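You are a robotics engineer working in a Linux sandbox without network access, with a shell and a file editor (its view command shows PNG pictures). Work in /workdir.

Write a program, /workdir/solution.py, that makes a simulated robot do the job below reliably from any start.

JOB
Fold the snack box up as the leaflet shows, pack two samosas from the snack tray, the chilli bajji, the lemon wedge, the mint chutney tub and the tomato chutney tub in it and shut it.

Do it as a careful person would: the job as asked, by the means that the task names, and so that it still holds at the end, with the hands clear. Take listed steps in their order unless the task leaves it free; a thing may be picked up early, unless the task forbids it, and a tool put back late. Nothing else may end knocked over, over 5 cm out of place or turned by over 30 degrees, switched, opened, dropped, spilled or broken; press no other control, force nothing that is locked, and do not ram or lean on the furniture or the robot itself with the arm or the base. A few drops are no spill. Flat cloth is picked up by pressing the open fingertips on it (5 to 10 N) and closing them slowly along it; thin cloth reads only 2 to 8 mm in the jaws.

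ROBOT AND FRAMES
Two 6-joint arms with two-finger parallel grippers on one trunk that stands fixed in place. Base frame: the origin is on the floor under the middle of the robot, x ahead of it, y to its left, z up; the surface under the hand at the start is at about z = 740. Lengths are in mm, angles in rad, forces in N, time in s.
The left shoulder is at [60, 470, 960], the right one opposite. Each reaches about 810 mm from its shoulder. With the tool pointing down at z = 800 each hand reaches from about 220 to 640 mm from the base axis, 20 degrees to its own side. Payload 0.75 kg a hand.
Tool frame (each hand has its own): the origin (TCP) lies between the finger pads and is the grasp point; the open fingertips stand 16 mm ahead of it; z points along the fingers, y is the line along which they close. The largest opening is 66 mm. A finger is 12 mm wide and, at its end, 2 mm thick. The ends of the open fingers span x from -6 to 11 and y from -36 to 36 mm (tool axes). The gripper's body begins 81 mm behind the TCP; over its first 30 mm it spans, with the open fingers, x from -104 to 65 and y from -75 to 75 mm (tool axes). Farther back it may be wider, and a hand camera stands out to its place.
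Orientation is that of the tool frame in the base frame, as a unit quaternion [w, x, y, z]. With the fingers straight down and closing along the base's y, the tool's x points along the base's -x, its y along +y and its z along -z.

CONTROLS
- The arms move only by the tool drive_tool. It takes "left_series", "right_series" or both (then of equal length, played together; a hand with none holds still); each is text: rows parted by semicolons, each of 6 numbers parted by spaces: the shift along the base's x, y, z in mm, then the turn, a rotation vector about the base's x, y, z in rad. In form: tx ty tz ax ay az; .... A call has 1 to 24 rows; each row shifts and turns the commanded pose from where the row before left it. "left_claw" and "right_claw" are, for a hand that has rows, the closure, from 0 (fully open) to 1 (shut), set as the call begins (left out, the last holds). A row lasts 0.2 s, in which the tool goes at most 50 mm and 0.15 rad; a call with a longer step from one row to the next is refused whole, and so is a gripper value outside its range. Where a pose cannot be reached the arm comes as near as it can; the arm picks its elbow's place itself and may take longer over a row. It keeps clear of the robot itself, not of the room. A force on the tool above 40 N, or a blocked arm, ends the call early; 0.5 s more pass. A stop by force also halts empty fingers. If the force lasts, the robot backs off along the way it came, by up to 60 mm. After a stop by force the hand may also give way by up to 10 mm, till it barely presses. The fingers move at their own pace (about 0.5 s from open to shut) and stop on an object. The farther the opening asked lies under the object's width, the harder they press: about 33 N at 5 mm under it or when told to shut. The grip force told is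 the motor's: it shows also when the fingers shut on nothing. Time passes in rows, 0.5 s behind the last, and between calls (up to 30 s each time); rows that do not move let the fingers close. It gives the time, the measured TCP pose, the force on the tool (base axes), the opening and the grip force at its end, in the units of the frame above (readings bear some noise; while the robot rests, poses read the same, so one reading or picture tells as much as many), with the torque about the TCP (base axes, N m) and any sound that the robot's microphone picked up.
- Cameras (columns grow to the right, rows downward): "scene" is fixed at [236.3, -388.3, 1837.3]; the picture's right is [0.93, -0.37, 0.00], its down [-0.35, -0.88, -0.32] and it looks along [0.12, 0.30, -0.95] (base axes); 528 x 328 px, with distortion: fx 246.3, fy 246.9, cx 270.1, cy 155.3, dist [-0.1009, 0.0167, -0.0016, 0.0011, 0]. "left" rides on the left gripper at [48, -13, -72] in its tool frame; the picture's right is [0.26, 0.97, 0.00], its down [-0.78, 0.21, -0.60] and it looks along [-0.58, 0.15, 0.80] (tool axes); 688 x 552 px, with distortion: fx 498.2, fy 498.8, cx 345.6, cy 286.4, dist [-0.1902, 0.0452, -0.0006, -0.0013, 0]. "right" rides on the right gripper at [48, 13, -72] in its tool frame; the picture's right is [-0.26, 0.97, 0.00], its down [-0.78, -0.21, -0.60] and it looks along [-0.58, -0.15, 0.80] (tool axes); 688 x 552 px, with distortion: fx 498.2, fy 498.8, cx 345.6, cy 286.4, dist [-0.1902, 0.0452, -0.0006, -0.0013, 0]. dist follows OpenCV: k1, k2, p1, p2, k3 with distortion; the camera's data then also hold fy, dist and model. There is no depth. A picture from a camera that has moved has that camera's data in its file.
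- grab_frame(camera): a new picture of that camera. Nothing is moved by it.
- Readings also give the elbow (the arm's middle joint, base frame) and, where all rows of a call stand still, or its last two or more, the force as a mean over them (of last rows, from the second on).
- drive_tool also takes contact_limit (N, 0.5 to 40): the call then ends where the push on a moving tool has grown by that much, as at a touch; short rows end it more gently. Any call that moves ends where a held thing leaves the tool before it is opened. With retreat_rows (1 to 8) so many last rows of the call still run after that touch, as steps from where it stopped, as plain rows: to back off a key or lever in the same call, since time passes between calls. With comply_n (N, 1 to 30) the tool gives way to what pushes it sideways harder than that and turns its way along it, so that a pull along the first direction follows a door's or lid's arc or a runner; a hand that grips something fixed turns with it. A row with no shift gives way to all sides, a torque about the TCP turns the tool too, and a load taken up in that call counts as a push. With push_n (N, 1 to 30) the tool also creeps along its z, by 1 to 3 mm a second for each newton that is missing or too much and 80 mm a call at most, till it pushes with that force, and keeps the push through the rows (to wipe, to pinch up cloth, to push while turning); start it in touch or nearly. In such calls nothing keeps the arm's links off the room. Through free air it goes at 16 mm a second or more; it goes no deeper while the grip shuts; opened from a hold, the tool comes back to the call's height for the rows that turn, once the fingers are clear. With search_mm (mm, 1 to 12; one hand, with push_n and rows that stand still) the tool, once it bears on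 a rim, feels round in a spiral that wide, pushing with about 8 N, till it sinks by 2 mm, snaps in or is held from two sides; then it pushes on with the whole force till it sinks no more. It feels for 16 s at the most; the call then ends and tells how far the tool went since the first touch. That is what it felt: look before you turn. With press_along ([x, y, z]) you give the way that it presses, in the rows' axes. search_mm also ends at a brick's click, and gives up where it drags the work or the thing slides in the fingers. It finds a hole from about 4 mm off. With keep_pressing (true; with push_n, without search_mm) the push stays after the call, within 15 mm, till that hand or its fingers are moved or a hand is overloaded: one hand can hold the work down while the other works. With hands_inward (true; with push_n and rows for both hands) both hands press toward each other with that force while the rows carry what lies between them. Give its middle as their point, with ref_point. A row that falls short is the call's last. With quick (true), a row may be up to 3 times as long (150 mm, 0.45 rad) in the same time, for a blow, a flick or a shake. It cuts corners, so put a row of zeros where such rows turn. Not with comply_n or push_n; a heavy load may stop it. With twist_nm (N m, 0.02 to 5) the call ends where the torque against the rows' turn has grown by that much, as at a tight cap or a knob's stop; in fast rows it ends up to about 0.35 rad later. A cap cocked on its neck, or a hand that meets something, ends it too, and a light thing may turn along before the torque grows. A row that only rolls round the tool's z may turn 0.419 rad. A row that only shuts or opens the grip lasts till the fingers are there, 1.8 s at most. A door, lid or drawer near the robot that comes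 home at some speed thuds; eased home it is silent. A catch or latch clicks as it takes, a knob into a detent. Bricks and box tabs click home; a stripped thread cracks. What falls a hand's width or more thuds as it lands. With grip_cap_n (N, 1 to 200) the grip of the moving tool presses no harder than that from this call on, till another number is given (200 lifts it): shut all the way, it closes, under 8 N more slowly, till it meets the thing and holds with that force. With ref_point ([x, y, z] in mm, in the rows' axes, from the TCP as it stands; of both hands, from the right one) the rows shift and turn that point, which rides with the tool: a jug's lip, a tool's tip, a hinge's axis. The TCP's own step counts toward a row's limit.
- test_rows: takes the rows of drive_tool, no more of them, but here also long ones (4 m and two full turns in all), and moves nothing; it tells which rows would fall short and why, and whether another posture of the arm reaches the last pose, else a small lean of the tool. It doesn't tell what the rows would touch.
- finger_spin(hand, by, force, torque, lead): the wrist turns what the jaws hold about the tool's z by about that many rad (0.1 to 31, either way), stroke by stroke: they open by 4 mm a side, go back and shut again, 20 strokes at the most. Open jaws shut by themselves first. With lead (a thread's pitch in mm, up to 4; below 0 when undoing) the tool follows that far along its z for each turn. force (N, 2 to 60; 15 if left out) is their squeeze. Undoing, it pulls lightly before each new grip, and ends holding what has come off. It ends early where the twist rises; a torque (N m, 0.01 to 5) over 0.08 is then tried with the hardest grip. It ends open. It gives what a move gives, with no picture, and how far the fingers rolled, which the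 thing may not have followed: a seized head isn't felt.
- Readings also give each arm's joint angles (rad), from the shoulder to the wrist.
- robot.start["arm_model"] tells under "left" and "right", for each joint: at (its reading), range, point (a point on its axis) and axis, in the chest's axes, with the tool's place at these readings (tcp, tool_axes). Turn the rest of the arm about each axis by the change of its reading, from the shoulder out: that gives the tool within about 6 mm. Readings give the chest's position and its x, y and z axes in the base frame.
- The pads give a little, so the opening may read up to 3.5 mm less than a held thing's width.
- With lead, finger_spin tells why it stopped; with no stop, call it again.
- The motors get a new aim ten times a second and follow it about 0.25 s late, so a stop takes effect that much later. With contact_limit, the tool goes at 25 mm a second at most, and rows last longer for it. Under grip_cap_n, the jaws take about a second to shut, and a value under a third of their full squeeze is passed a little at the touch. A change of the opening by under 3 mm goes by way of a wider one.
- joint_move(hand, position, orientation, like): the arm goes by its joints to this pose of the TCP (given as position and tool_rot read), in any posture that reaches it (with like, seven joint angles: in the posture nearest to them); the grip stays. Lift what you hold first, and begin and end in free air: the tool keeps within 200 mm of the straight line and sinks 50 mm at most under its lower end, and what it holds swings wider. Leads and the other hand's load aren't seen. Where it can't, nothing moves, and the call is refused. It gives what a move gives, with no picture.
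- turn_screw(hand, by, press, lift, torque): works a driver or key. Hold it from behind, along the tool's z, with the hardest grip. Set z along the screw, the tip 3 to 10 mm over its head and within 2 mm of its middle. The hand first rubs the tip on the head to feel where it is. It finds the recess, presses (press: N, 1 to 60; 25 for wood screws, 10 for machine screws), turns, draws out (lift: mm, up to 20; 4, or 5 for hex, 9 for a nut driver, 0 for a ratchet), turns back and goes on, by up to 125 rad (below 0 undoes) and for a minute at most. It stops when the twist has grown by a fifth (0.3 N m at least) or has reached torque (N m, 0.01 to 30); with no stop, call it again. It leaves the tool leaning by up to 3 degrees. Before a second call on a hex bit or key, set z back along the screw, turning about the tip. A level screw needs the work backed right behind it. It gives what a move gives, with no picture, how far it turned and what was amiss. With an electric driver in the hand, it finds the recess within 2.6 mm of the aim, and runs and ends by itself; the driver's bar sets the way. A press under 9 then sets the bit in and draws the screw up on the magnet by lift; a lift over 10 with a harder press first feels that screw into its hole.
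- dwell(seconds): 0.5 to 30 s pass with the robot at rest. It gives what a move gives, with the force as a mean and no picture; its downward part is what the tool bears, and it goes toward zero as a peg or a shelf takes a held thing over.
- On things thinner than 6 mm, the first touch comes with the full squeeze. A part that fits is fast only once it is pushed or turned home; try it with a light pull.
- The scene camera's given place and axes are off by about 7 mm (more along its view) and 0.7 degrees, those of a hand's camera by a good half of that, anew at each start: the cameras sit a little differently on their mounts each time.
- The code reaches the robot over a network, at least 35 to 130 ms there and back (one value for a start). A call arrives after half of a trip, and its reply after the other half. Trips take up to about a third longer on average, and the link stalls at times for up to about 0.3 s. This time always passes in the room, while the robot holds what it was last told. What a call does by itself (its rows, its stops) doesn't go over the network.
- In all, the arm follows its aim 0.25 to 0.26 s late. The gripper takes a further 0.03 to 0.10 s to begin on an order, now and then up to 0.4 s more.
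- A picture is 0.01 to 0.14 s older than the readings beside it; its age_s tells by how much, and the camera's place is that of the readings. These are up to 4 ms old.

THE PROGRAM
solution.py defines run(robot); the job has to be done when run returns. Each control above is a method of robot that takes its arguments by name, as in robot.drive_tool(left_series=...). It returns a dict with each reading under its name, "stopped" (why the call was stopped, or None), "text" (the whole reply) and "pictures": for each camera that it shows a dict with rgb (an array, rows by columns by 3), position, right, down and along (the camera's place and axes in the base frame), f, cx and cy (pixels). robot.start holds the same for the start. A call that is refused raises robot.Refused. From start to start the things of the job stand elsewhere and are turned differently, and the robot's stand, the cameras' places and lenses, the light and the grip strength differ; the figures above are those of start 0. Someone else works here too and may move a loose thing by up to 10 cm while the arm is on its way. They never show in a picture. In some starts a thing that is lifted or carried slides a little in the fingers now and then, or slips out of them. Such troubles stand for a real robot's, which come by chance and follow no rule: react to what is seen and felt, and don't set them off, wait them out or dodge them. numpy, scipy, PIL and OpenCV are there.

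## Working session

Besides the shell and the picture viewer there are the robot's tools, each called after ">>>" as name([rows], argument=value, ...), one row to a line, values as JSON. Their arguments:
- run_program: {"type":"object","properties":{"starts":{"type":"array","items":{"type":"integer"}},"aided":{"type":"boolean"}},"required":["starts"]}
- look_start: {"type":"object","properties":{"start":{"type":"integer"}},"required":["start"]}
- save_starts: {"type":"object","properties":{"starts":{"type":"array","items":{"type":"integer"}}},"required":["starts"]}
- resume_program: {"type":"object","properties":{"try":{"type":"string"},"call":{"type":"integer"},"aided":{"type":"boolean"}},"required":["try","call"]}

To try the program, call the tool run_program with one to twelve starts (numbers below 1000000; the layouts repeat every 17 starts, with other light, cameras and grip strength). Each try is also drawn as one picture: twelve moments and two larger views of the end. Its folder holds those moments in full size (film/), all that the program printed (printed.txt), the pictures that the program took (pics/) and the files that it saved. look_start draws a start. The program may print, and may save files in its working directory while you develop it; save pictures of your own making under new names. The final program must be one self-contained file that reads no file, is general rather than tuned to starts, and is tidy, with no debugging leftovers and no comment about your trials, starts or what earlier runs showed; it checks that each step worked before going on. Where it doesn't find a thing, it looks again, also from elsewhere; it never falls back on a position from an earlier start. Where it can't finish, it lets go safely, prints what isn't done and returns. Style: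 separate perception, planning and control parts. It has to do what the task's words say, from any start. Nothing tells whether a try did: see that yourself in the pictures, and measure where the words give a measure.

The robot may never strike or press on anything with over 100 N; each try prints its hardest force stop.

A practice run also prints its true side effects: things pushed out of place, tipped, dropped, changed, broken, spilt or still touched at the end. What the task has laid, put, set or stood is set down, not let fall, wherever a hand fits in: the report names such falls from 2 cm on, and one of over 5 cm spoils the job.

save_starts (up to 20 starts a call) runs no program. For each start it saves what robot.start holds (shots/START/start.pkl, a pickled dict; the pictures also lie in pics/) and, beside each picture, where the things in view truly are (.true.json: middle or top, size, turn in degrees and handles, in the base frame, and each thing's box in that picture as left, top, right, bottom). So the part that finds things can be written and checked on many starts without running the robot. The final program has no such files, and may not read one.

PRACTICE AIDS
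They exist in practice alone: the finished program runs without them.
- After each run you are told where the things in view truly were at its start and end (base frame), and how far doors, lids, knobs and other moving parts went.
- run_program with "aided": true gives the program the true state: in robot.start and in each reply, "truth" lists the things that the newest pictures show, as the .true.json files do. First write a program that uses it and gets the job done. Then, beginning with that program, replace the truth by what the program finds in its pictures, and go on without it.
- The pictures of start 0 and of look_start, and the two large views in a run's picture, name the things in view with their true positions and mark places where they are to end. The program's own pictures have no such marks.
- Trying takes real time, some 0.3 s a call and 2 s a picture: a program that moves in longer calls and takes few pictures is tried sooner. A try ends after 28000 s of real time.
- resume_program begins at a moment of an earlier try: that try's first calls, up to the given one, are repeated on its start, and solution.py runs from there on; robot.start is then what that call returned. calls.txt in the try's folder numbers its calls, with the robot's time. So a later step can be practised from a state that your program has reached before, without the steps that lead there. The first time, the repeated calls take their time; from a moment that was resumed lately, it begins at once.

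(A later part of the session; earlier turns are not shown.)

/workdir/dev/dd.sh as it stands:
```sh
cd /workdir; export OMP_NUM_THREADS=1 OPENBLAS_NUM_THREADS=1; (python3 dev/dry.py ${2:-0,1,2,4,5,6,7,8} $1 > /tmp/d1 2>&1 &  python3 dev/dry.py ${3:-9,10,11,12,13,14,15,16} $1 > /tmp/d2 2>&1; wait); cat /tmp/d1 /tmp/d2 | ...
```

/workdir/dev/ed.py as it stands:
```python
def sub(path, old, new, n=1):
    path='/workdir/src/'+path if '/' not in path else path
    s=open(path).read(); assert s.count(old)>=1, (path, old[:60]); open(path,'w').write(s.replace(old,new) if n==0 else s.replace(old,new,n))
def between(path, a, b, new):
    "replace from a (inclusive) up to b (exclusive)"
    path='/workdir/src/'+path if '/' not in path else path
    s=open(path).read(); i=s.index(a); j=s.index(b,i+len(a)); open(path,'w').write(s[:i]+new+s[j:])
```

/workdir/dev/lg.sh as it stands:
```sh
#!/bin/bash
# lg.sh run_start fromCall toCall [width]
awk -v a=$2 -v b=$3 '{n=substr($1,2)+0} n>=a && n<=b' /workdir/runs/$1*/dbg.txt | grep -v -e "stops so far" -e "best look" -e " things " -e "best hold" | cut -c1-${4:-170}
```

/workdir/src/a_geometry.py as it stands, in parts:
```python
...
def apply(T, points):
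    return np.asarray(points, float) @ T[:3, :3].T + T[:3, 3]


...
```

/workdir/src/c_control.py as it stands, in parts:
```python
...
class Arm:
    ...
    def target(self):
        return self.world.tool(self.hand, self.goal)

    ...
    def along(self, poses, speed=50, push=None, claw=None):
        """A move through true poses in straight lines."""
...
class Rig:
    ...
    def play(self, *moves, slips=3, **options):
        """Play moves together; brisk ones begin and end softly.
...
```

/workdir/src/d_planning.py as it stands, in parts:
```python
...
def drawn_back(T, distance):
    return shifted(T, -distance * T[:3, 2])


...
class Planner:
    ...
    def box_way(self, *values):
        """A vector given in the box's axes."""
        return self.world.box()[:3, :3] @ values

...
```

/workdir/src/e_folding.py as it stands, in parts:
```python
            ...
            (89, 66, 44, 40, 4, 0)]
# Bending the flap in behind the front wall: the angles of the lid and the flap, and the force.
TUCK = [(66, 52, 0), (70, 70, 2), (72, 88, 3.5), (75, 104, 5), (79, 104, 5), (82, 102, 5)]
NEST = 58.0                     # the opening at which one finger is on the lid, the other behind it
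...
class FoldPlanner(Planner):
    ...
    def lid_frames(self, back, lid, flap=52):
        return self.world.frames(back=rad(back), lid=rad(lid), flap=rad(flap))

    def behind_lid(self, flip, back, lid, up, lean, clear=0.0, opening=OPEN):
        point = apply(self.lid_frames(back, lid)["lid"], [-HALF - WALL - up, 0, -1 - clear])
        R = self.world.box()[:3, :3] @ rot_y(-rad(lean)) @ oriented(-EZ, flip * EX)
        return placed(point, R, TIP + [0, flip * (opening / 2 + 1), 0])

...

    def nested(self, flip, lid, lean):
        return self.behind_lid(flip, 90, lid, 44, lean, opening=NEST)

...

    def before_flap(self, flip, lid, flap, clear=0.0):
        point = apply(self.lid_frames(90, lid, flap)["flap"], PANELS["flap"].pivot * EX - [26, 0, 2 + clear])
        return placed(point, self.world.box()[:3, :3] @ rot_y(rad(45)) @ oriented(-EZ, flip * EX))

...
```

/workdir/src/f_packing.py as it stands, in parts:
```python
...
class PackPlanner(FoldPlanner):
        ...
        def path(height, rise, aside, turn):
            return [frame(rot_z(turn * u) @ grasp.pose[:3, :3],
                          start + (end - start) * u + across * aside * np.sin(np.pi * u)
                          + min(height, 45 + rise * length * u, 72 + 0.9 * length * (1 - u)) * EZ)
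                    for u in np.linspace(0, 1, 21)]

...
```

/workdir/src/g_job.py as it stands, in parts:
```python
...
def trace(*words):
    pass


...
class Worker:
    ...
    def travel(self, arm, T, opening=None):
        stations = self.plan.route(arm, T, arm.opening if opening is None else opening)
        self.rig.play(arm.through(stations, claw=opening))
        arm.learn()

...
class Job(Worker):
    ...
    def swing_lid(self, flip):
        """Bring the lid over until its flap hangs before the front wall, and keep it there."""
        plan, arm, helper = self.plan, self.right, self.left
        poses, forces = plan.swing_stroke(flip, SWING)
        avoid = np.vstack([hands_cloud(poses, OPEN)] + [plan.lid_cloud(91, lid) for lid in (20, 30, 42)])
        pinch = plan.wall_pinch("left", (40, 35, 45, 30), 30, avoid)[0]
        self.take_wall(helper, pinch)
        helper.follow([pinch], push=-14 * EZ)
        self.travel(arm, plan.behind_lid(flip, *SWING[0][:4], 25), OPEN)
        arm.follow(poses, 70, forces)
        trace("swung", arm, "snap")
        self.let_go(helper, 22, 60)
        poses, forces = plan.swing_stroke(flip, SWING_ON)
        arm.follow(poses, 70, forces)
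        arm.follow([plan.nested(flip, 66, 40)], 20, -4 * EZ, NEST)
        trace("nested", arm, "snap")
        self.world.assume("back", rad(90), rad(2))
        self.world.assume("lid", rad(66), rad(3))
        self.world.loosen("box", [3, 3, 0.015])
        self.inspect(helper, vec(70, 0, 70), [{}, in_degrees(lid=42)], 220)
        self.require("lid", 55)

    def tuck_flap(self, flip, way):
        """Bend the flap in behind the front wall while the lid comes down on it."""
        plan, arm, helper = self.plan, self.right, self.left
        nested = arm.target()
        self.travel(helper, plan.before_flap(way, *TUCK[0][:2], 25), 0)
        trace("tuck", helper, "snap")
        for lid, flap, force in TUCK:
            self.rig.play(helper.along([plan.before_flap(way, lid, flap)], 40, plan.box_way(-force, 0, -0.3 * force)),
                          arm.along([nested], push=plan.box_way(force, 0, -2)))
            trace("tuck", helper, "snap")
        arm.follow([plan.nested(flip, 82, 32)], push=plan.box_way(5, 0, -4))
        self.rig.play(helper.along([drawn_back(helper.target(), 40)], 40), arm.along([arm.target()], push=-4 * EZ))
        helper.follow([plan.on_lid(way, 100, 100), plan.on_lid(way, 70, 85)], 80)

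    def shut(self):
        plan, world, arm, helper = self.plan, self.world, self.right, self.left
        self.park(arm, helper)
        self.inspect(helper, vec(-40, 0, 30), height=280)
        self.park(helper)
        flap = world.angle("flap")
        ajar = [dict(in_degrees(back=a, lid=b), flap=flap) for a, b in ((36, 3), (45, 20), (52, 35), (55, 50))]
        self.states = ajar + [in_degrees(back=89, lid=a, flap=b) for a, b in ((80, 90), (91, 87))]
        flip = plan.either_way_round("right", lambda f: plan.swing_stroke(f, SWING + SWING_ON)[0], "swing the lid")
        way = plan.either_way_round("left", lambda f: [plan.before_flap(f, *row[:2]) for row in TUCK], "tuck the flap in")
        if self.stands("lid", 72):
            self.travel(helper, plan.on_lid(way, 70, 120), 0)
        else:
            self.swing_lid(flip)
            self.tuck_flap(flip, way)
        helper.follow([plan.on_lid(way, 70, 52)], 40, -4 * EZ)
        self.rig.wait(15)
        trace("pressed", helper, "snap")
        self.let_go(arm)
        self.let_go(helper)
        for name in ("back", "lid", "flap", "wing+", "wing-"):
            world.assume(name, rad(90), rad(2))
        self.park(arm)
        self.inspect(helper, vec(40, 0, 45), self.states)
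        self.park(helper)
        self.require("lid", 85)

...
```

View /workdir/v/a.png

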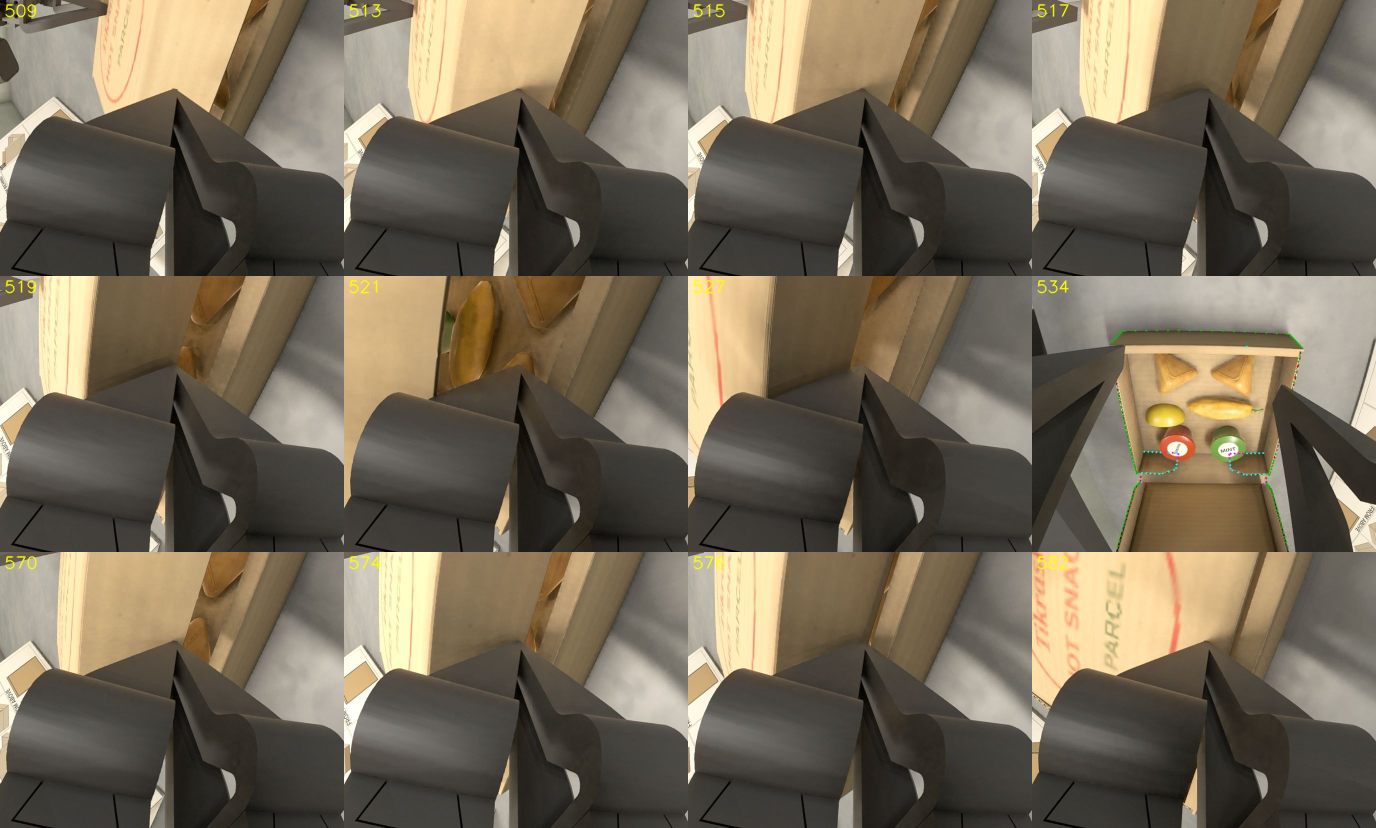

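```bash
cd /workdir; cat src/a_geometry.py
```

```text
"""Fold a roll-end snack box, pack it and shut it with two soft arms.

The file has five parts: geometry (arms, cameras, the box), perception, control,
planning (poses and paths) and the job itself.  Lengths are in mm, angles in rad
unless a name or a comment says degrees.
"""
from contextlib import contextmanager, suppress
from functools import cache, partial
from itertools import product

import cv2
import numpy as np
from scipy.ndimage import map_coordinates
from scipy.optimize import least_squares
from scipy.spatial import ConvexHull, cKDTree
from scipy.spatial.transform import Rotation

# ======================================================================================
# Geometry
# ======================================================================================

HANDS = ("left", "right")
SIDE = {"left": -1, "right": 1}
OTHER = {"left": "right", "right": "left"}
TABLE_Z = 740.0
EX, EY, EZ = np.eye(3)
NOTHING = np.zeros((0, 3))
rad = np.radians


class Trouble(Exception):
    """A step that could not be done."""


def vec(*values):
    return np.array(values, float)


def unit(v):
    return np.asarray(v, float) / np.linalg.norm(v)


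def wrap(angle):
    return (angle + np.pi) % (2 * np.pi) - np.pi


def rot_y(a):
    c, s = np.cos(a), np.sin(a)
    return np.array([[c, 0, s], [0, 1.0, 0], [-s, 0, c]])


def rot_z(a):
    c, s = np.cos(a), np.sin(a)
    return np.array([[c, -s, 0], [s, c, 0], [0, 0, 1.0]])


def rot(rotvec):
    return cv2.Rodrigues(np.asarray(rotvec, float))[0]


def rotvec(R):
    return Rotation.from_matrix(R).as_rotvec()


def oriented(z, y):
    """Tool axes with the fingers along z, closing as nearly along y as can be."""
    z = unit(z)
    y = unit(y - z * (z @ y))
    return np.array([np.cross(y, z), y, z]).T


def frame(R=None, p=(0, 0, 0)):
    T = np.eye(4)
    if R is not None:
        T[:3, :3] = R
    T[:3, 3] = p
    return T


def inverse(T):
    return frame(T[:3, :3].T, -T[:3, :3].T @ T[:3, 3])


def apply(T, points):
    return np.asarray(points, float) @ T[:3, :3].T + T[:3, 3]


def shifted(T, shift):
    return frame(T[:3, :3], T[:3, 3] + shift)


def yaw_of(T):
    return np.arctan2(T[1, 0], T[0, 0])


def on_table(x, y, yaw):
    return frame(rot_z(yaw), (x, y, TABLE_Z))


def turned_about(point, turn):
    R = rot(turn)
    return frame(R, point - R @ point)


def step_between(A, B):
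    """Shift and rotation vector, in base axes, that take pose A to pose B."""
    return B[:3, 3] - A[:3, 3], rotvec(B[:3, :3] @ A[:3, :3].T)


def blend(A, B, u):
    shift, turn = step_between(A, B)
    return frame(rot(turn * u) @ A[:3, :3], A[:3, 3] + shift * u)


# ---- arms ----------------------------------------------------------------------------

UPPER_ARM = vec(60, 0, 300)
FOREARM = 300.0
WRIST_TO_TCP = 200.0
OPEN = 66.0                     # largest opening of the jaws
TIP = vec(3.5, 0, 16)           # the middle between the fingertips, in the tool frame


def shoulder(hand):
    return vec(60, -470 * SIDE[hand], 960)


def bearing_of(hand, point):
    """The direction in which a point lies from a shoulder."""
    return np.arctan2(*(point - shoulder(hand))[1::-1])


def arm_chain(hand, q):
    """Tool pose, and a point and the axis of each of the six joints."""
    s = SIDE[hand]
    waist = rot_z(s * q[0])
    upper = waist @ rot_y(q[1])
    fore = upper @ rot_y(q[2])
    rolled = fore @ rot_z(s * q[3])
    pitched = rolled @ rot_y(q[4])
    R = pitched @ rot_z(s * q[5])
    top = shoulder(hand)
    elbow = top + upper @ UPPER_ARM
    wrist = elbow + fore[:, 2] * FOREARM
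    points = np.array([top, top, elbow, wrist, wrist, wrist])
    axes = np.array([s * EZ, waist[:, 1], waist[:, 1], s * fore[:, 2], rolled[:, 1],
                     s * pitched[:, 2]])
    return frame(R, wrist + R[:, 2] * WRIST_TO_TCP), points, axes


def forward(hand, q):
    return arm_chain(hand, q)[0]


def joints_for(hand, T):
    """Joint angles for a tool pose (elbow up, wrist not flipped), or None out of reach."""
    s = SIDE[hand]
    wrist = T[:3, 3] - WRIST_TO_TCP * T[:3, 2] - shoulder(hand)
    heading, out = np.arctan2(wrist[1], wrist[0]), np.hypot(wrist[0], wrist[1])
    upper, skew = np.linalg.norm(UPPER_ARM), np.arctan2(UPPER_ARM[0], UPPER_ARM[2])
    c = (wrist @ wrist - upper ** 2 - FOREARM ** 2) / (2 * upper * FOREARM)
    if abs(c) > 1:
        return None
    bend = np.arccos(c)
    lift = np.arctan2(out, wrist[2]) - np.arctan2(FOREARM * np.sin(bend), upper + FOREARM * c)
    M = (rot_z(heading) @ rot_y(lift + bend)).T @ T[:3, :3]
    return vec(s * heading, lift - skew, bend + skew, s * np.arctan2(M[1, 2], M[0, 2]),
               np.arccos(np.clip(M[2, 2], -1, 1)), s * np.arctan2(M[2, 1], -M[2, 0]))


# ---- hands ---------------------------------------------------------------------------

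def block(x, y, z):
    return np.array([(a, b, c) for a in x for b in y for c in z], float)


FINGER = vec((8.7, 0, 16), (8.7, 2, 16), (-1, 0, 16), (-1, 2, 16), (17, 4, -24), (17, 19.5, -24),
             (-21, 5.5, -40), (-21, 26, -40), (-30, 8, -62), (15, 30, -48))
CARRIAGE = block((-25, 25), (6, 32), (-72, -46))
PALM = [block((-19, 19), (-75, 75), (-95, -72)), block((-37, 31), (-40, 40), (-95, -72)),
        block((-65, 20), (-22, 22), (-135, -95)), block((-116, -65), (-24, 24), (-135, -93)),
        block((20, 65), (-24, 24), (-92, -66)), block((-32, 32), (-32, 32), (-225, -130))]
HULLS = [np.unique(ConvexHull(piece).equations.round(6), axis=0) for piece in [FINGER, CARRIAGE] + PALM]
Q_LOW = vec(-3.0, -1.75, 0.14, -2.9, 0.25, -3.0)
Q_HIGH = vec(3.0, 1.17, 3.0, 2.9, 2.1, 3.0)


def hand_corners(opening):
    jaw = np.vstack([FINGER, CARRIAGE]) + [0, opening / 2, 0]
    return np.vstack([jaw, jaw * [1, -1, 1]] + PALM)


def hand_distances(T, opening, points):
    """Least distances, a little short near corners and 40 at most, to the fingers and to the rest."""
    local = apply(inverse(T), points)
    local = local[(abs(local - [-25, 0, -105]) < [131, 115, 161]).all(1)]
    jaw = np.c_[local[:, 0], abs(local[:, 1]) - opening / 2, local[:, 2]]
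    gaps = [(hull[:, :3] @ (jaw if i < 2 else local).T + hull[:, 3:]).max(0).min(initial=40.0)
            for i, hull in enumerate(HULLS)]
    return gaps[0], min(gaps[1:])


def body_clearance(T, opening):
    """How far the hand stays from the space that the robot keeps free round its base and shoulders."""
    x, y, z = apply(T, hand_corners(opening)).T
    return min(np.maximum(x - 185, z - 828).min(), np.hypot(x - 60, abs(y) - 470).min() - 76)


# ---- cameras -------------------------------------------------------------------------

class Lens:
    def __init__(self, picture):
        self.focal = vec(picture["f"], picture.get("fy", picture["f"]))
        self.centre = vec(picture["cx"], picture["cy"])
        self.dist = np.asarray(picture.get("dist", np.zeros(5)), float)
        self.size = vec(*picture["rgb"].shape[1::-1])
        self.field = np.linalg.norm(self.rays([[0, 0], self.size])[:, :2], axis=1).max()

    def pixels(self, Q):
        """Pixels of points given in the camera's frame."""
        depth = np.maximum(Q[..., 2], 1e-3)
        x, y = Q[..., 0] / depth, Q[..., 1] / depth
        k1, k2, p1, p2, k3 = self.dist
        r2 = np.minimum(x * x + y * y, 2.5)
        scale = 1 + r2 * (k1 + r2 * (k2 + r2 * k3))
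        u = x * scale + 2 * p1 * x * y + p2 * (r2 + 2 * x * x)
        v = y * scale + 2 * p2 * x * y + p1 * (r2 + 2 * y * y)
        return np.stack([u, v], -1) * self.focal + self.centre

    def rays(self, pixels):
        K = np.array([[self.focal[0], 0, self.centre[0]], [0, self.focal[1], self.centre[1]],
                      [0, 0, 1]])
        flat = cv2.undistortPointsIter(np.asarray(pixels, float).reshape(-1, 1, 2), K, self.dist,
                                       None, None, (cv2.TERM_CRITERIA_COUNT, 15, 0))[:, 0]
        return np.c_[flat, np.ones(len(flat))]

    def shows(self, Q, margin=4):
        uv = self.pixels(Q)
        return ((Q[..., 2] > 10) & (np.hypot(Q[..., 0], Q[..., 1]) < self.field * Q[..., 2])
                & (uv > margin).all(-1) & (uv < self.size - 1 - margin).all(-1))


def given_camera_pose(picture):
    u, _, v = np.linalg.svd(np.array([picture["right"], picture["down"], picture["along"]]).T)
    return frame(u @ v, picture["position"])


# ---- the box -------------------------------------------------------------------------
# Box frame: origin on the table under the middle of the floor panel, x toward the front
# (the double wall), z up.  A name ending in + or - is the panel on that side in y.

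CARD = 2.9
HALF = 96.6                     # from the middle of the floor to its creases
WALL = 48.2


class Panel:
    """A flat piece of the blank; its outline begins and ends at its crease."""

    def __init__(self, parent, outline, creased=()):
        self.parent = parent
        self.outline = np.array(outline, float)
        self.creased = creased          # outline segments that carry another panel
        a, b = self.outline[0], self.outline[-1]
        self.pivot = np.r_[(a + b) / 2, CARD / 2]
        along = np.r_[unit(b - a), 0]
        out = np.cross(EZ, along)
        self.out = out * np.sign(out[:2] @ (self.outline.mean(0) - a))
        self.axis = np.cross(self.out, EZ)


def _both_halves(half):
    return list(half) + [(x, -y) for x, y in reversed(half)]


def _blank():
    panels = {
        "floor": Panel(None, _both_halves([(-HALF, HALF), (HALF, HALF)]), (0, 1, 2)),
        "front": Panel("floor", _both_halves([(HALF, HALF), (144.6, HALF)]), (1,)),
        "top": Panel("front", _both_halves([(144.6, 94), (151.5, 94)]), (1,)),
        "inner": Panel("top", _both_halves([(151.5, 94), (195.4, 91.1), (195.4, 69),
                                            (198.3, 67.5), (198.3, 36.5), (195.4, 35)])),
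        "back": Panel("floor", _both_halves([(-HALF, HALF), (-144.8, HALF)]), (1,)),
        "lid": Panel("back", _both_halves([(-144.8, 92.1), (-327.9, 92.1)]), (0, 1, 2)),
        "flap": Panel("lid", _both_halves([(-327.9, 87), (-366.9, 75.4)])),
    }
    for sign, s in (("+", 1), ("-", -1)):
        def mirrored(points):
            return [(x, s * y) for x, y in points]
        panels["side" + sign] = Panel("floor", mirrored(
            [(93.3, HALF), (93.3, 144.9), (-93.3, 144.9), (-93.3, HALF)]), (0, 2))
        panels["front ear" + sign] = Panel("side" + sign, mirrored(
            [(93.3, 98.5), (151.2, 98.5), (151.2, 133), (131.3, 142.9), (93.3, 142.9)]))
        panels["back ear" + sign] = Panel("side" + sign, mirrored(
            [(-93.3, 99), (-150.3, 99), (-150.3, 132.8), (-130, 142.9), (-93.3, 142.9)]))
        panels["wing" + sign] = Panel("lid", mirrored(
            [(-151.5, 92.1), (-153.2, 98.2), (-158.8, 107.3), (-168, 116), (-180, 123.6),
             (-195.3, 132), (-305.7, 132), (-321.1, 92.1)]))
    return panels


PANELS = _blank()
CREASES = [name for name in PANELS if name != "floor"]
SLOTS = [np.array([(85.7, 34 * s), (90.2, 34 * s), (90.2, 70 * s), (85.7, 70 * s)])
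         for s in (1, -1)]


def panel_frames(base, angles):
    """For each panel, the transform from its flat place in the box frame to where it is."""
    frames = {"floor": base}
    for name in CREASES:
        panel = PANELS[name]
        frames[name] = frames[panel.parent] @ turned_about(panel.pivot,
                                                           panel.axis * angles.get(name, 0.0))
    return frames


def side_wall(sign):
    return "side+" if sign > 0 else "side-"


def lineage(name):
    return [] if name == "floor" else [name] + lineage(PANELS[name].parent)


def inside_polygon(points, polygon):
    a, b = polygon, np.roll(polygon, -1, 0)
    x, y = points[:, :1], points[:, 1:2]
    rise = np.where(b[:, 1] == a[:, 1], 1e-9, b[:, 1] - a[:, 1])
    cross = a[:, 0] + (y - a[:, 1]) * (b[:, 0] - a[:, 0]) / rise
    return (((a[:, 1] > y) != (b[:, 1] > y)) & (x < cross)).sum(1) % 2 == 1


def ray_hits(frames, origin, directions):
    """Distances, in units of each direction, to every panel (inf where it is missed)."""
    hits = np.full((len(frames), len(directions)), np.inf)
    for i, (name, T) in enumerate(frames.items()):
        start = apply(inverse(T), origin)
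        d = directions @ T[:3, :3]
        face = CARD if start[2] > CARD / 2 else 0.0
        t = (face - start[2]) / np.where(abs(d[:, 2]) < 1e-9, 1e-9, d[:, 2])
        ok = (t > 0) & inside_polygon(start[:2] + d[:, :2] * t[:, None], PANELS[name].outline)
        hits[i, ok] = t[ok]
    return hits


# ---- the things to pack --------------------------------------------------------------
# A thing's frame has its origin under its middle; the jaws close on it along y.

def _ring(radius, z, count=24):
    turn = np.arange(count) * 2 * np.pi / count
    return np.c_[radius * np.cos(turn), radius * np.sin(turn), np.full(count, z)]


BALL = np.vstack([_ring(np.cos(a), np.sin(a), 16) for a in rad([-90, -60, -30, 0, 30, 60, 90])])


class Kind:
    """A convex shape, with where and how it is gripped."""

    def __init__(self, parts, ways, width, grip, low):
        points = np.vstack(parts)
        hull = ConvexHull(points)
        self.points = points[hull.vertices]
        shares = vec(*[(a, b, 8 - a - b) for a in range(9) for b in range(9 - a)]) / 8
        skin = (shares @ points[hull.simplices]).reshape(-1, 3)
        self.skin = skin[np.unique(skin // 8, axis=0, return_index=True)[1]]
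        self.ways = ways                # in how many turns it looks the same (0: in all)
        self.width = width              # between the jaws
        self.grip = vec(0, *grip)       # the point midway between the jaws' contacts
        self.low = low                  # how far above its foot the fingers end


SAMOSA, BAJJI, LEMON = "samosa", "chilli bajji", "lemon wedge"
MINT, TOMATO = "mint chutney tub", "tomato chutney tub"
TUB = Kind([_ring(21, 0), _ring(25, 25), _ring(25, 31)], 0, 50.0, (0, 22), 8.0)
KINDS = {
    SAMOSA: Kind([4.5 * BALL + corner for corner in
                  [*_ring(28, 4.5, 3) @ rot_z(np.pi / 2).T, vec(0, 0, 32.5)]], 3, 51.0, (7, 4.5), 0.0),
    BAJJI: Kind([BALL * [r, r, 0.9 * r] + [x, 0, 12.5] for x, r in
                 ((-37, 7), (-22, 12), (0, 14), (22, 12), (37, 7))], 2, 28.0, (0, 12), 2.5),
    LEMON: Kind([BALL[(BALL[:, 1:] > -1e-6).all(1)] * [28, 23, 23] - [0, 11.5, 0]], 1, 23.0, (0, 5), 0.0),
    MINT: TUB,
    TOMATO: TUB,
}
NUMBER = {SAMOSA: 2, BAJJI: 1, LEMON: 1, MINT: 1, TOMATO: 1}
TRAY = vec(270, 140, 12)
LEAFLET = vec(193, 420, 265)            # a tent of card: depth, width, height


class Thing:
    def __init__(self, name, pose, misfit=0.0, whole=1.0):
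        self.name, self.kind, self.pose = name, KINDS[name], pose
        self.misfit, self.whole = misfit, whole

    def place(self):
        return self.pose[:3, 3]

    def cloud(self):
        return apply(self.pose, self.kind.skin)

    def distance(self, other):
        return np.linalg.norm((self.place() - other.place())[:2])
```

```bash
cd /workdir; for s in 0 5; do n=$(grep "STEP 17" runs/060_start$s/dbg.txt | sed 's/\[\([0-9]*\)\].*/\1/'); dev/lg.sh 060_start$s $n 2000 150; done; grep -l "tuck l" runs/*/dbg.txt
```

```text
[534] ==== STEP 17 shut the lid wall 1559 cpu 30
[537] look l 87/96 at 387 5 89 err 1.0 2.9 0.0 inner=87 fear+=94 bear+=86 wing-=96 | 
[538] best swing the lid room 37 cost 0.00
[538] best tuck the flap in room 40 cost 0.00
[538] best take hold of the box room 7 cost 0.19
[541] pinch l [40. 97. 31.] lag [ 0.1 -0.   0.1] ex [-0. -0. -1.] w 2.1 sq 33
[545] swung r [-31.   2. 138.] lag [ 1.  -1.9  2.7] ex [-0.  0. -2.] w 65.7 sq 0
[550] nested r [-80.   0.  52.] lag [ 0.  -0.  -1.8] ex [ 2. -1. -6.] w 58.2 sq 1
[553] look l 63/77 at 387 5 89 err 0.3 2.8 -0.1 b=91 lid=65 | b=90 Lbear=90 lid=65 Rbear=90 flap=42
[554] tuck l [106.  -0. 138.] lag [ 0.6  0.1 -0.8] ex [-0. -0. -0.] w 0.0 sq 27
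[555] tuck l [ 97.   0. 115.] lag [-1.5 -0.2  0.3] ex [-1. -1. -1.] w 0.0 sq 26
[556] tuck l [94. -1. 95.] lag [ 0.8  0.6 -0.7] ex [2. 3. 0.] w 0.0 sq 26
[557] tuck l [89. -0. 84.] lag [ 0.6  0.2 -1.3] ex [-2.  1. -2.] w 0.0 sq 26
[558] tuck l [84. -0. 72.] lag [ 0.6  0.4 -0.5] ex [-4.  1. -2.] w 0.0 sq 26
[559] tuck l [83.  1. 59.] lag [ 1.7 -1.4 -0.9] ex [-4.  0. -3.] w 0.0 sq 25
[560] tuck l [84.  2. 50.] lag [ 2.3 -1.8 -0.8] ex [-4.  0. -2.] w 0.0 sq 25
[565] pressed l [73.  3. 47.] lag [-3.  -2.7  5.4] ex [3. 2. 0.] w 0.0 sq 25
[572] look l 95/109 at 386 4 89 err -0.1 2.6 0.3 lid=86 flap=90 wing+=90 wing-=90 | flap=86 lid=94
[573] ==== END wall 1682 cpu 34
[577] ==== STEP 17 shut the lid wall 1673 cpu 38
[580] look l 98/105 at 394 -3 79 err -2.2 2.0 -0.4  | 
[581] best swing the lid room 25 cost 0.00
[581] best tuck the flap in room 40 cost 0.00
[581] best take hold of the box room 7 cost 0.19
[584] pinch l [39. 97. 32.] lag [ 0.8  0.7 -0.7] ex [ 1.  1. -0.] w 1.9 sq 29
[588] swung r [-32.   1. 139.] lag [ 1.8 -0.6  2. ] ex [-0.  1. -2.] w 65.8 sq 0
[593] nested r [-80.   0.  53.] lag [-0.5 -0.2 -2.8] ex [ 0. -0. -7.] w 59.6 sq 4
[596] look l 71/79 at 392 -4 79 err -1.2 1.3 -0.7 b=91 lid=66 flap=49 | b=89 Lbear=90 lid=68 flap=41
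[597] tuck l [108.   1. 137.] lag [-0.4 -0.4  0.2] ex [0. 0. 0.] w 0.0 sq 23
[598] tuck l [ 95.   1. 117.] lag [ 0.6 -0.7 -1.6] ex [-0. -1. -0.] w 0.0 sq 23
[599] tuck l [93.  0. 96.] lag [ 2.  -0.4 -1.8] ex [-0.  1. -0.] w 0.0 sq 22
[600] tuck l [88.  1. 84.] lag [ 1.7 -0.7 -1.2] ex [-2.  1. -1.] w 0.0 sq 22
[601] tuck l [82.  1. 73.] lag [ 1.8 -0.7 -1.8] ex [-4.  1. -3.] w 0.0 sq 23
[602] tuck l [83.  1. 59.] lag [ 2.4 -1.4 -1.1] ex [-3.  1. -2.] w 0.0 sq 23
[603] tuck l [83.  2. 51.] lag [ 3.4 -1.5 -1.7] ex [-3.  1. -2.] w 0.0 sq 23
[608] pressed l [73.  4. 47.] lag [-2.9 -3.8  5.5] ex [1. 1. 0.] w 0.0 sq 23
[615] look l 92/105 at 391 -5 79 err -1.6 1.7 -0.4 lid=91 flap=87 wing+=90 wing-=90 | flap=86 lid=94 Rside=89
[616] ==== END wall 1794 cpu 41
runs/045_start8/dbg.txt
runs/051_start8/dbg.txt
runs/060_start0/dbg.txt
runs/060_start5/dbg.txt
runs/065_start2/dbg.txt
```

```bash
cd /workdir; python - <<'E'
import sys; sys.path.insert(0,'dev')
from ed import *
sub('src/e_folding.py','''# Bending the flap in behind the front wall: the angles of the lid and the flap, and the force.
TUCK = [(66, 52, 0), (70, 70, 2), (72, 88, 3.5), (75, 104, 5), (79, 104, 5), (82, 102, 5)]''',
'''# Bending the flap in behind the front wall: the angles of the lid and the flap, how far down the
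# flap the finger is, the force on the flap and that on the lid.
TUCK = [(66, 52, 26, 0, 4), (68, 70, 26, 2, 3), (71, 88, 26, 3.5, 3), (75, 104, 25, 5, 4),
        (79, 104, 22, 5, 6), (83, 100, 16, 5, 8)]''')
sub('src/e_folding.py','''    def nested(self, flip, lid, lean):
        return self.behind_lid(flip, 90, lid, 44, lean, opening=NEST)''','''    def nested(self, flip, lid):
        return self.behind_lid(flip, 90, lid, 44, 73 - lid / 2, opening=NEST)''')
sub('src/e_folding.py','''    def before_flap(self, flip, lid, flap, clear=0.0):
        point = apply(self.lid_frames(90, lid, flap)["flap"], PANELS["flap"].pivot * EX - [26, 0, 2 + clear])''',
'''    def before_flap(self, flip, lid, flap, down, clear=0.0):
        point = apply(self.lid_frames(90, lid, flap)["flap"], PANELS["flap"].pivot * EX - [down, 0, 2 + clear])''')
sub('src/g_job.py','plan.nested(flip, 66, 40)','plan.nested(flip, 66)')
between('src/g_job.py','        nested = arm.target()\n','        self.rig.play(helper.along([drawn_back(helper.target(), 40)], 40)','''        self.travel(helper, plan.before_flap(way, *TUCK[0][:3], 25), 0)
        for lid, flap, down, force, weight in TUCK:
            self.rig.play(helper.along([plan.before_flap(way, lid, flap, down)], 40, plan.box_way(-force, 0, -0.3 * force)),
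                          arm.along([plan.nested(flip, lid)], push=plan.box_way(1.2 * force, 0, -weight)))
            trace("tuck", helper, "snap")
            trace("nest", arm)
''')
sub('src/g_job.py','plan.before_flap(f, *row[:2])','plan.before_flap(f, *row[:3])')
E
cat dev/ed.py; grep -n "def tuck_flap" -A 16 src/g_job.py; dev/lg.sh 060_start4 400 520 200; grep "things" runs/060_start4/dbg.txt | tail -22 | cut -c1-200
```

```text
def sub(path, old, new, n=1):
    path='/workdir/src/'+path if '/' not in path else path
    s=open(path).read(); assert s.count(old)>=1, (path, old[:60]); open(path,'w').write(s.replace(old,new) if n==0 else s.replace(old,new,n))
def between(path, a, b, new):
    "replace from a (inclusive) up to b (exclusive)"
    path='/workdir/src/'+path if '/' not in path else path
    s=open(path).read(); i=s.index(a); j=s.index(b,i+len(a)); open(path,'w').write(s[:i]+new+s[j:])
697:    def tuck_flap(self, flip, way):
698-        """Bend the flap in behind the front wall while the lid comes down on it."""
699-        plan, arm, helper = self.plan, self.right, self.left
700-        self.travel(helper, plan.before_flap(way, *TUCK[0][:3], 25), 0)
701-        for lid, flap, down, force, weight in TUCK:
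702-            self.rig.play(helper.along([plan.before_flap(way, lid, flap, down)], 40, plan.box_way(-force, 0, -0.3 * force)),
703-                          arm.along([plan.nested(flip, lid)], push=plan.box_way(1.2 * force, 0, -weight)))
704-            trace("tuck", helper, "snap")
705-            trace("nest", arm)
706-        self.rig.play(helper.along([drawn_back(helper.target(), 40)], 40), arm.along([arm.target()], push=-4 * EZ))
707-        helper.follow([plan.on_lid(way, 100, 100), plan.on_lid(way, 70, 85)], 80)
708-
709-    def shut(self):
710-        plan, world, arm, helper = self.plan, self.world, self.right, self.left
711-        self.park(arm, helper)
712-        self.inspect(helper, vec(-40, 0, 30), height=280)
713-        self.park(helper)
[401] look r 133/151 at 387 16 88 err -2.7 0.1 -0.7 wing-=101 | b=38
[401] best turn the flap room 21 cost 0.00
[404] pinch r [-284.    1.  162.] lag [ 0.1 -1.   1.7] ex [-0.  0. -0.] w 2.2 sq 30
[405] pinch r [-255.   -1.  165.] lag [-1.6  0.7  1.7] ex [-2.  2.  3.] w 2.2 sq 30
[415] look r 140/150 at 387 16 88 err -3.3 -0.0 0.2 b=40 flap=55 | flap=53 Lwing=101 b=37
[416] ==== STEP 11 pack a samosa wall 1435 cpu 24
[416] best move the samosa room 7 cost 0.09
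[418] best move the samosa room 7 cost 0.09
[418] best carry the samosa room 11 cost 1.56
[425] gripped l [ 359. -280.    5.] lag [-0.1  2.5 -0.1] ex [ 0.  1. -1.] w 51.5 sq 7
[427] carried l [ 45. -33.  74.] lag [-0.4 -0.8  1.7] ex [-0. -0.  1.] w 51.4 sq 7
[429] down l [ 45. -31.   3.] lag [-0.8 -2.7  1. ] ex [-1. -1. -2.] w 51.4 sq 7
[434] ==== STEP 12 pack a samosa wall 1464 cpu 25
[434] best move the samosa room 5 cost 5.02
[437] best move the samosa room 5 cost 5.03
[437] best carry the samosa room 12 cost 3.73
[442] gripped l [ 369. -344.   18.] lag [ 2.8  1.6 -0.2] ex [ 1.  3. -0.] w 21.1 sq 5
[443] TROUBLE the samosa is not between the jaws
[451] look l 100/104 at 391 14 87 err -2.2 0.5 -0.4  | 
[454] look r 130/136 at 391 13 87 err -2.7 0.2 -0.3 bear+=90 | 
[455] best move the samosa room 6 cost 5.02
[458] best move the samosa room 3 cost 4.43
[461] best move the samosa room 4 cost 4.04
[461] best carry the samosa room 10 cost 1.82
[468] gripped l [ 365. -346.   14.] lag [-0.5 -2.5  4.1] ex [ 0. -0. -1.] w 0.1 sq 0
[469] TROUBLE the samosa is not between the jaws
[476] look l 104/108 at 391 13 87 err -2.7 -0.0 -0.4  | 
[479] look r 132/140 at 391 13 87 err -2.9 0.1 -0.3  | 
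[480] best move the samosa room 4 cost 4.03
[482] best move the samosa room 3 cost 5.44
[485] best move the samosa room 3 cost 5.05
[485] best carry the samosa room 9 cost 3.74
[491] gripped l [ 389. -363.   17.] lag [-0.9 -0.3  1.7] ex [0. 2. 0.] w 0.0 sq 23
[492] TROUBLE the samosa is not between the jaws
[500] look l 108/112 at 391 13 87 err -2.7 0.0 -0.4  | 
[503] look r 135/144 at 391 13 87 err -2.8 0.1 -0.4  | 
[504] best move the samosa room 3 cost 5.04
[507] best move the samosa room 1 cost 5.21
[511] TROUBLE found no way to move the samosa
[516] GAVE UP found no way to move the samosa
[17] ==== STEP 1 find the things to pack wall 41 cpu 2
[18] things l sam 680 368 m0.5, lem 577 353 m0.5, sam 752 357 m0.8
[19] things r min 534 -466 m0.7, tom 538 -379 m0.8
[22] things l chi 593 300 m0.9, lem 576 350 m1.2
[24] things l sam 680 369 m0.4, lem 579 355 m0.4, chi 595 301 m1.0, sam 753 359 m1.1
[26] things l sam 680 368 m0.5, lem 578 354 m0.5, sam 753 358 m1.0, chi 595 301 m1.0/0.9
[418] things l sam 681 369 m0.4, sam 754 358 m0.6
[434] things l sam 429 61 m0.6
[437] things l sam 753 357 m0.4, chi 599 302 m0.7, lem 579 353 m0.4/0.6
[458] things l sam 763 363 m0.6, chi 602 302 m0.7, lem 582 354 m0.4/0.6
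[461] things l sam 762 364 m0.6
[482] things l sam 786 377 m0.6
[485] things l sam 785 376 m0.6
[507] things l sam 804 389 m0.6
[511] things l sam 803 389 m0.7
```

```bash
cd /workdir; cat dev/dry.py dev/dg.sh dev/q1.py; ls shots; nproc
```

```text
exec(open('/workdir/dev/lib.py').read())
import inspect
LEAF={0:(680,25,15),1:(650,115,-3),2:(630,-135,6),3:(620,-40,3),4:(660,-30,9),5:(635,-130,0),6:(610,110,3),7:(640,-100,-9),9:(650,-125,9),10:(640,-145,-15),14:(625,-220,-12),16:(615,-115,0)}
verbose='-v' in sys.argv; out=[]
def callers():
    f=sys._getframe(2); r=[]
    while f: r.append(f); f=f.f_back
    return r
def trace(tag,*a):
    if tag=='best':
        r,c=float(a[1].split()[1]),float(a[1].split()[3])
        if verbose or r<6 or c>1: out.append('%s(%.0f,%.1f)'%(a[0][:22],r,c))
    if tag=='bring': out.append('BRING %s %.0f'%a)
    if tag=='TROUBLE': out.append('TROUBLE '+a[0])
def play(rig,*moves,**o):
    fr=callers(); names=[f.f_code.co_name for f in fr]; ln=[f.f_lineno for f in fr if f.f_code.co_name not in ('follow','grip')][:2]
    for m in moves:
        a=m.arm; Q=m.states[:,:6]
        if m.claw is not None:
            a.opening=m.claw
            if m.claw==0 and 'travel' not in names: a.opening=10.8 if 'inner_wall' in names else [f.f_locals['thing'].kind.width for f in fr if f.f_code.co_name=='move_thing'][0] if 'move_thing' in names else 1.8
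        lim=np.minimum(Q-Q_LOW,Q_HIGH-Q).min(0); Ts=[a.world.tool(a.hand,q) for q in Q[::3]]; body=min(body_clearance(forward(a.hand,q),a.opening) for q in Q[::2]); low=min(apply(T,hand_corners(a.opening))[:,2].min() for T in Ts)-740
        oa=job.plan.other_arm(a.hand); near=min(min(hand_distances(T,a.opening,oa)) for T in Ts); fx=job.plan.fixtures(); fix=min(min(hand_distances(T,a.opening,fx)) for T in Ts) if 'move_thing' not in names else 99
        b=job.arms[OTHER[a.hand]]; ob=[n for n in moves if n.arm is b]; aimgap=99
        if np.linalg.norm(a.target()[:3,3]-b.target()[:3,3])<600:
            for k in np.linspace(0,1,min(12,len(Q))):
                sa=m.states[int(k*(len(Q)-1))]; sb=ob[0].states[int(k*(len(ob[0].states)-1))] if ob else np.r_[b.goal,b.push]
                A,Bm=(aim_for(x.hand,s[:6],s[6:],-np.sign(joint_loads(x.hand,s[:6],s[6:])[1])) for x,s in ((a,sa),(b,sb))); ca,cb=hand_cloud(A,a.opening),hand_cloud(Bm,b.opening)
                fa,fb=(np.linspace(*arm_chain(x.hand,joints_for(x.hand,T))[1][2:4],15) if joints_for(x.hand,T) is not None else NOTHING+0 for x,T in ((a,A),(b,Bm)))
                aimgap=min(aimgap,*hand_distances(A,a.opening,cb),*hand_distances(Bm,b.opening,ca),closest(ca,fb)-47,closest(cb,fa)-47)
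        bad=[t for t,c in (('AIM%.0f'%aimgap,aimgap<10),('LIMIT%d:%.2f'%(lim.argmin(),lim.min()),lim.min()<-0.02),('BODY%.0f'%body,body<3),('TABLE%.0f'%low,low<-2.5),('ARM%.0f'%near,near<4),('FIX%.0f'%fix,fix<4)) if c]
        if bad: out.append('!%s%s %s'%(a.hand[0],ln,' '.join(bad)))
        a.goal=a.q=Q[-1]; a.push=m.states[-1,6:]
def wait(rig,s): rig.clicks+=2*any(f.f_code.co_name=='pinch_and_ease' for f in callers())
class Fine:
    def fails(s): return False
def look(job,arm,states=({},)):
    for n,a in (states[0] if 'lid' in states[-1] and len(states)==2 and not states[0] else max(states,key=lambda s:sum(s.values()))).items(): job.world.assume(n,a,.01)
    return Fine()
Rig.play=play; Rig.wait=wait; Arm.learn=lambda s:None; Arm.look=lambda s:None; Worker.look=look; Worker.note_things=lambda s,v,w=0:list(s.plan.things); World.see_box=lambda *a:None
class Dry: Refused=KeyError
ks=[int(a) for a in sys.argv[1].split(',')] if sys.argv[1]!='all' else range(17); last=int(sys.argv[2]) if len(sys.argv)>2 and sys.argv[2].isdigit() else 99
for k in ks:
    r=Dry(); r.start=pickle.load(open('/workdir/shots/%d/start.pkl'%k,'rb')); job=Job(r); t=things(k); pl=job.plan; b=t['snack box']; t0=time.time()
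    job.world.put_box(on_table(*b['centre'][:2],rad(b['yaw']-90)),[1,1,.01]); x,y,a=LEAF.get(k,(630,0,0)); pl.leaflet=on_table(x,y,rad(a))
    for n,a in t.items():
        n=n.rstrip('2')
        if n in KINDS: pl.things.append(Thing(n,frame(rot_z(rad(a['yaw'])),(*a['centre'][:2],a['foot_top_z'][0]))@frame(p=(0,-7*(n==SAMOSA),0))))
    pl.tray=on_table(*t['snack tray']['centre'][:2],rad(t['snack tray']['yaw']+90)) if 'snack tray' in t else on_table(*np.mean([h.place()[:2] for h in pl.things if h.kind is not TUB],0),rad(t[BAJJI]['yaw']))
    for h,a in job.arms.items(): a.goal=a.q=job.world.readings_for(h,frame(leaning(0.0),(300,-400*SIDE[h],1060)))
    line=''
    for i,(what,step) in list(enumerate(job.steps()))[2:last+1]:
        out.clear()
        try: step(); job.states=[{}]
        except Trouble as e: out.append('TROUBLE %s %s'%(e,[f.lineno for f in traceback.extract_tb(e.__traceback__) if 'g_job' in f.filename])); line+=' <%d> '%i+'; '.join(out); break
        if out: line+=' <%d> '%i+'; '.join(dict.fromkeys(out))
    print(k,'%.0fs'%(time.time()-t0),line,flush=True)
/workdir/dev/dd.sh "$@" 2>&1 | grep -o -e "^[0-9]* [0-9]*s" -e "![lr]\[[0-9, ]*\] [A-Z0-9 :.-]*" -e "TROUBLE[^;]*"  -e "Error.*" -e "BRING[^;<]*" | tr '\n' ' ' | sed 's/ \([0-9]* [0-9]*s\) /\n\1 /g'
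exec(open('/workdir/dev/lib.py').read())
class R: start={}; Refused=KeyError
os.chdir('/tmp')
job,px=jload('/workdir/runs/060_start9/s05.pkl',R()); w=job.world; pl=job.plan
w.put_box(on_table(367,-41,rad(96)),[1,1,.01])
b=pl.choose_edge('left','inner',ROLL); print(np.degrees(b.slant),b.flip)
for T in [pl.before_edge(b,ROLL,20,35),pl.before_edge(b,ROLL,16,2),pl.before_edge(b,ROLL,0,1)]+pl.edge_stroke(b,ROLL)[0][::4]:
    q=w.readings_for('left',T); _,pts,ax=arm_chain('left',q); p=forward('left',q)[:3,3]
    J=np.c_[np.cross(ax,p-pts)/1000,ax]; print(q.round(2).tolist(),T[:3,3],np.round(hand_distances(T,66,pl.fixtures())),(apply(T,hand_corners(66))[:,2].min()-740).round(1),np.linalg.norm(np.linalg.inv(J)[:3],axis=0).round(1))
0
1
10
11
12
13
14
15
16
2
3
4
5
6
7
8
9
2
```

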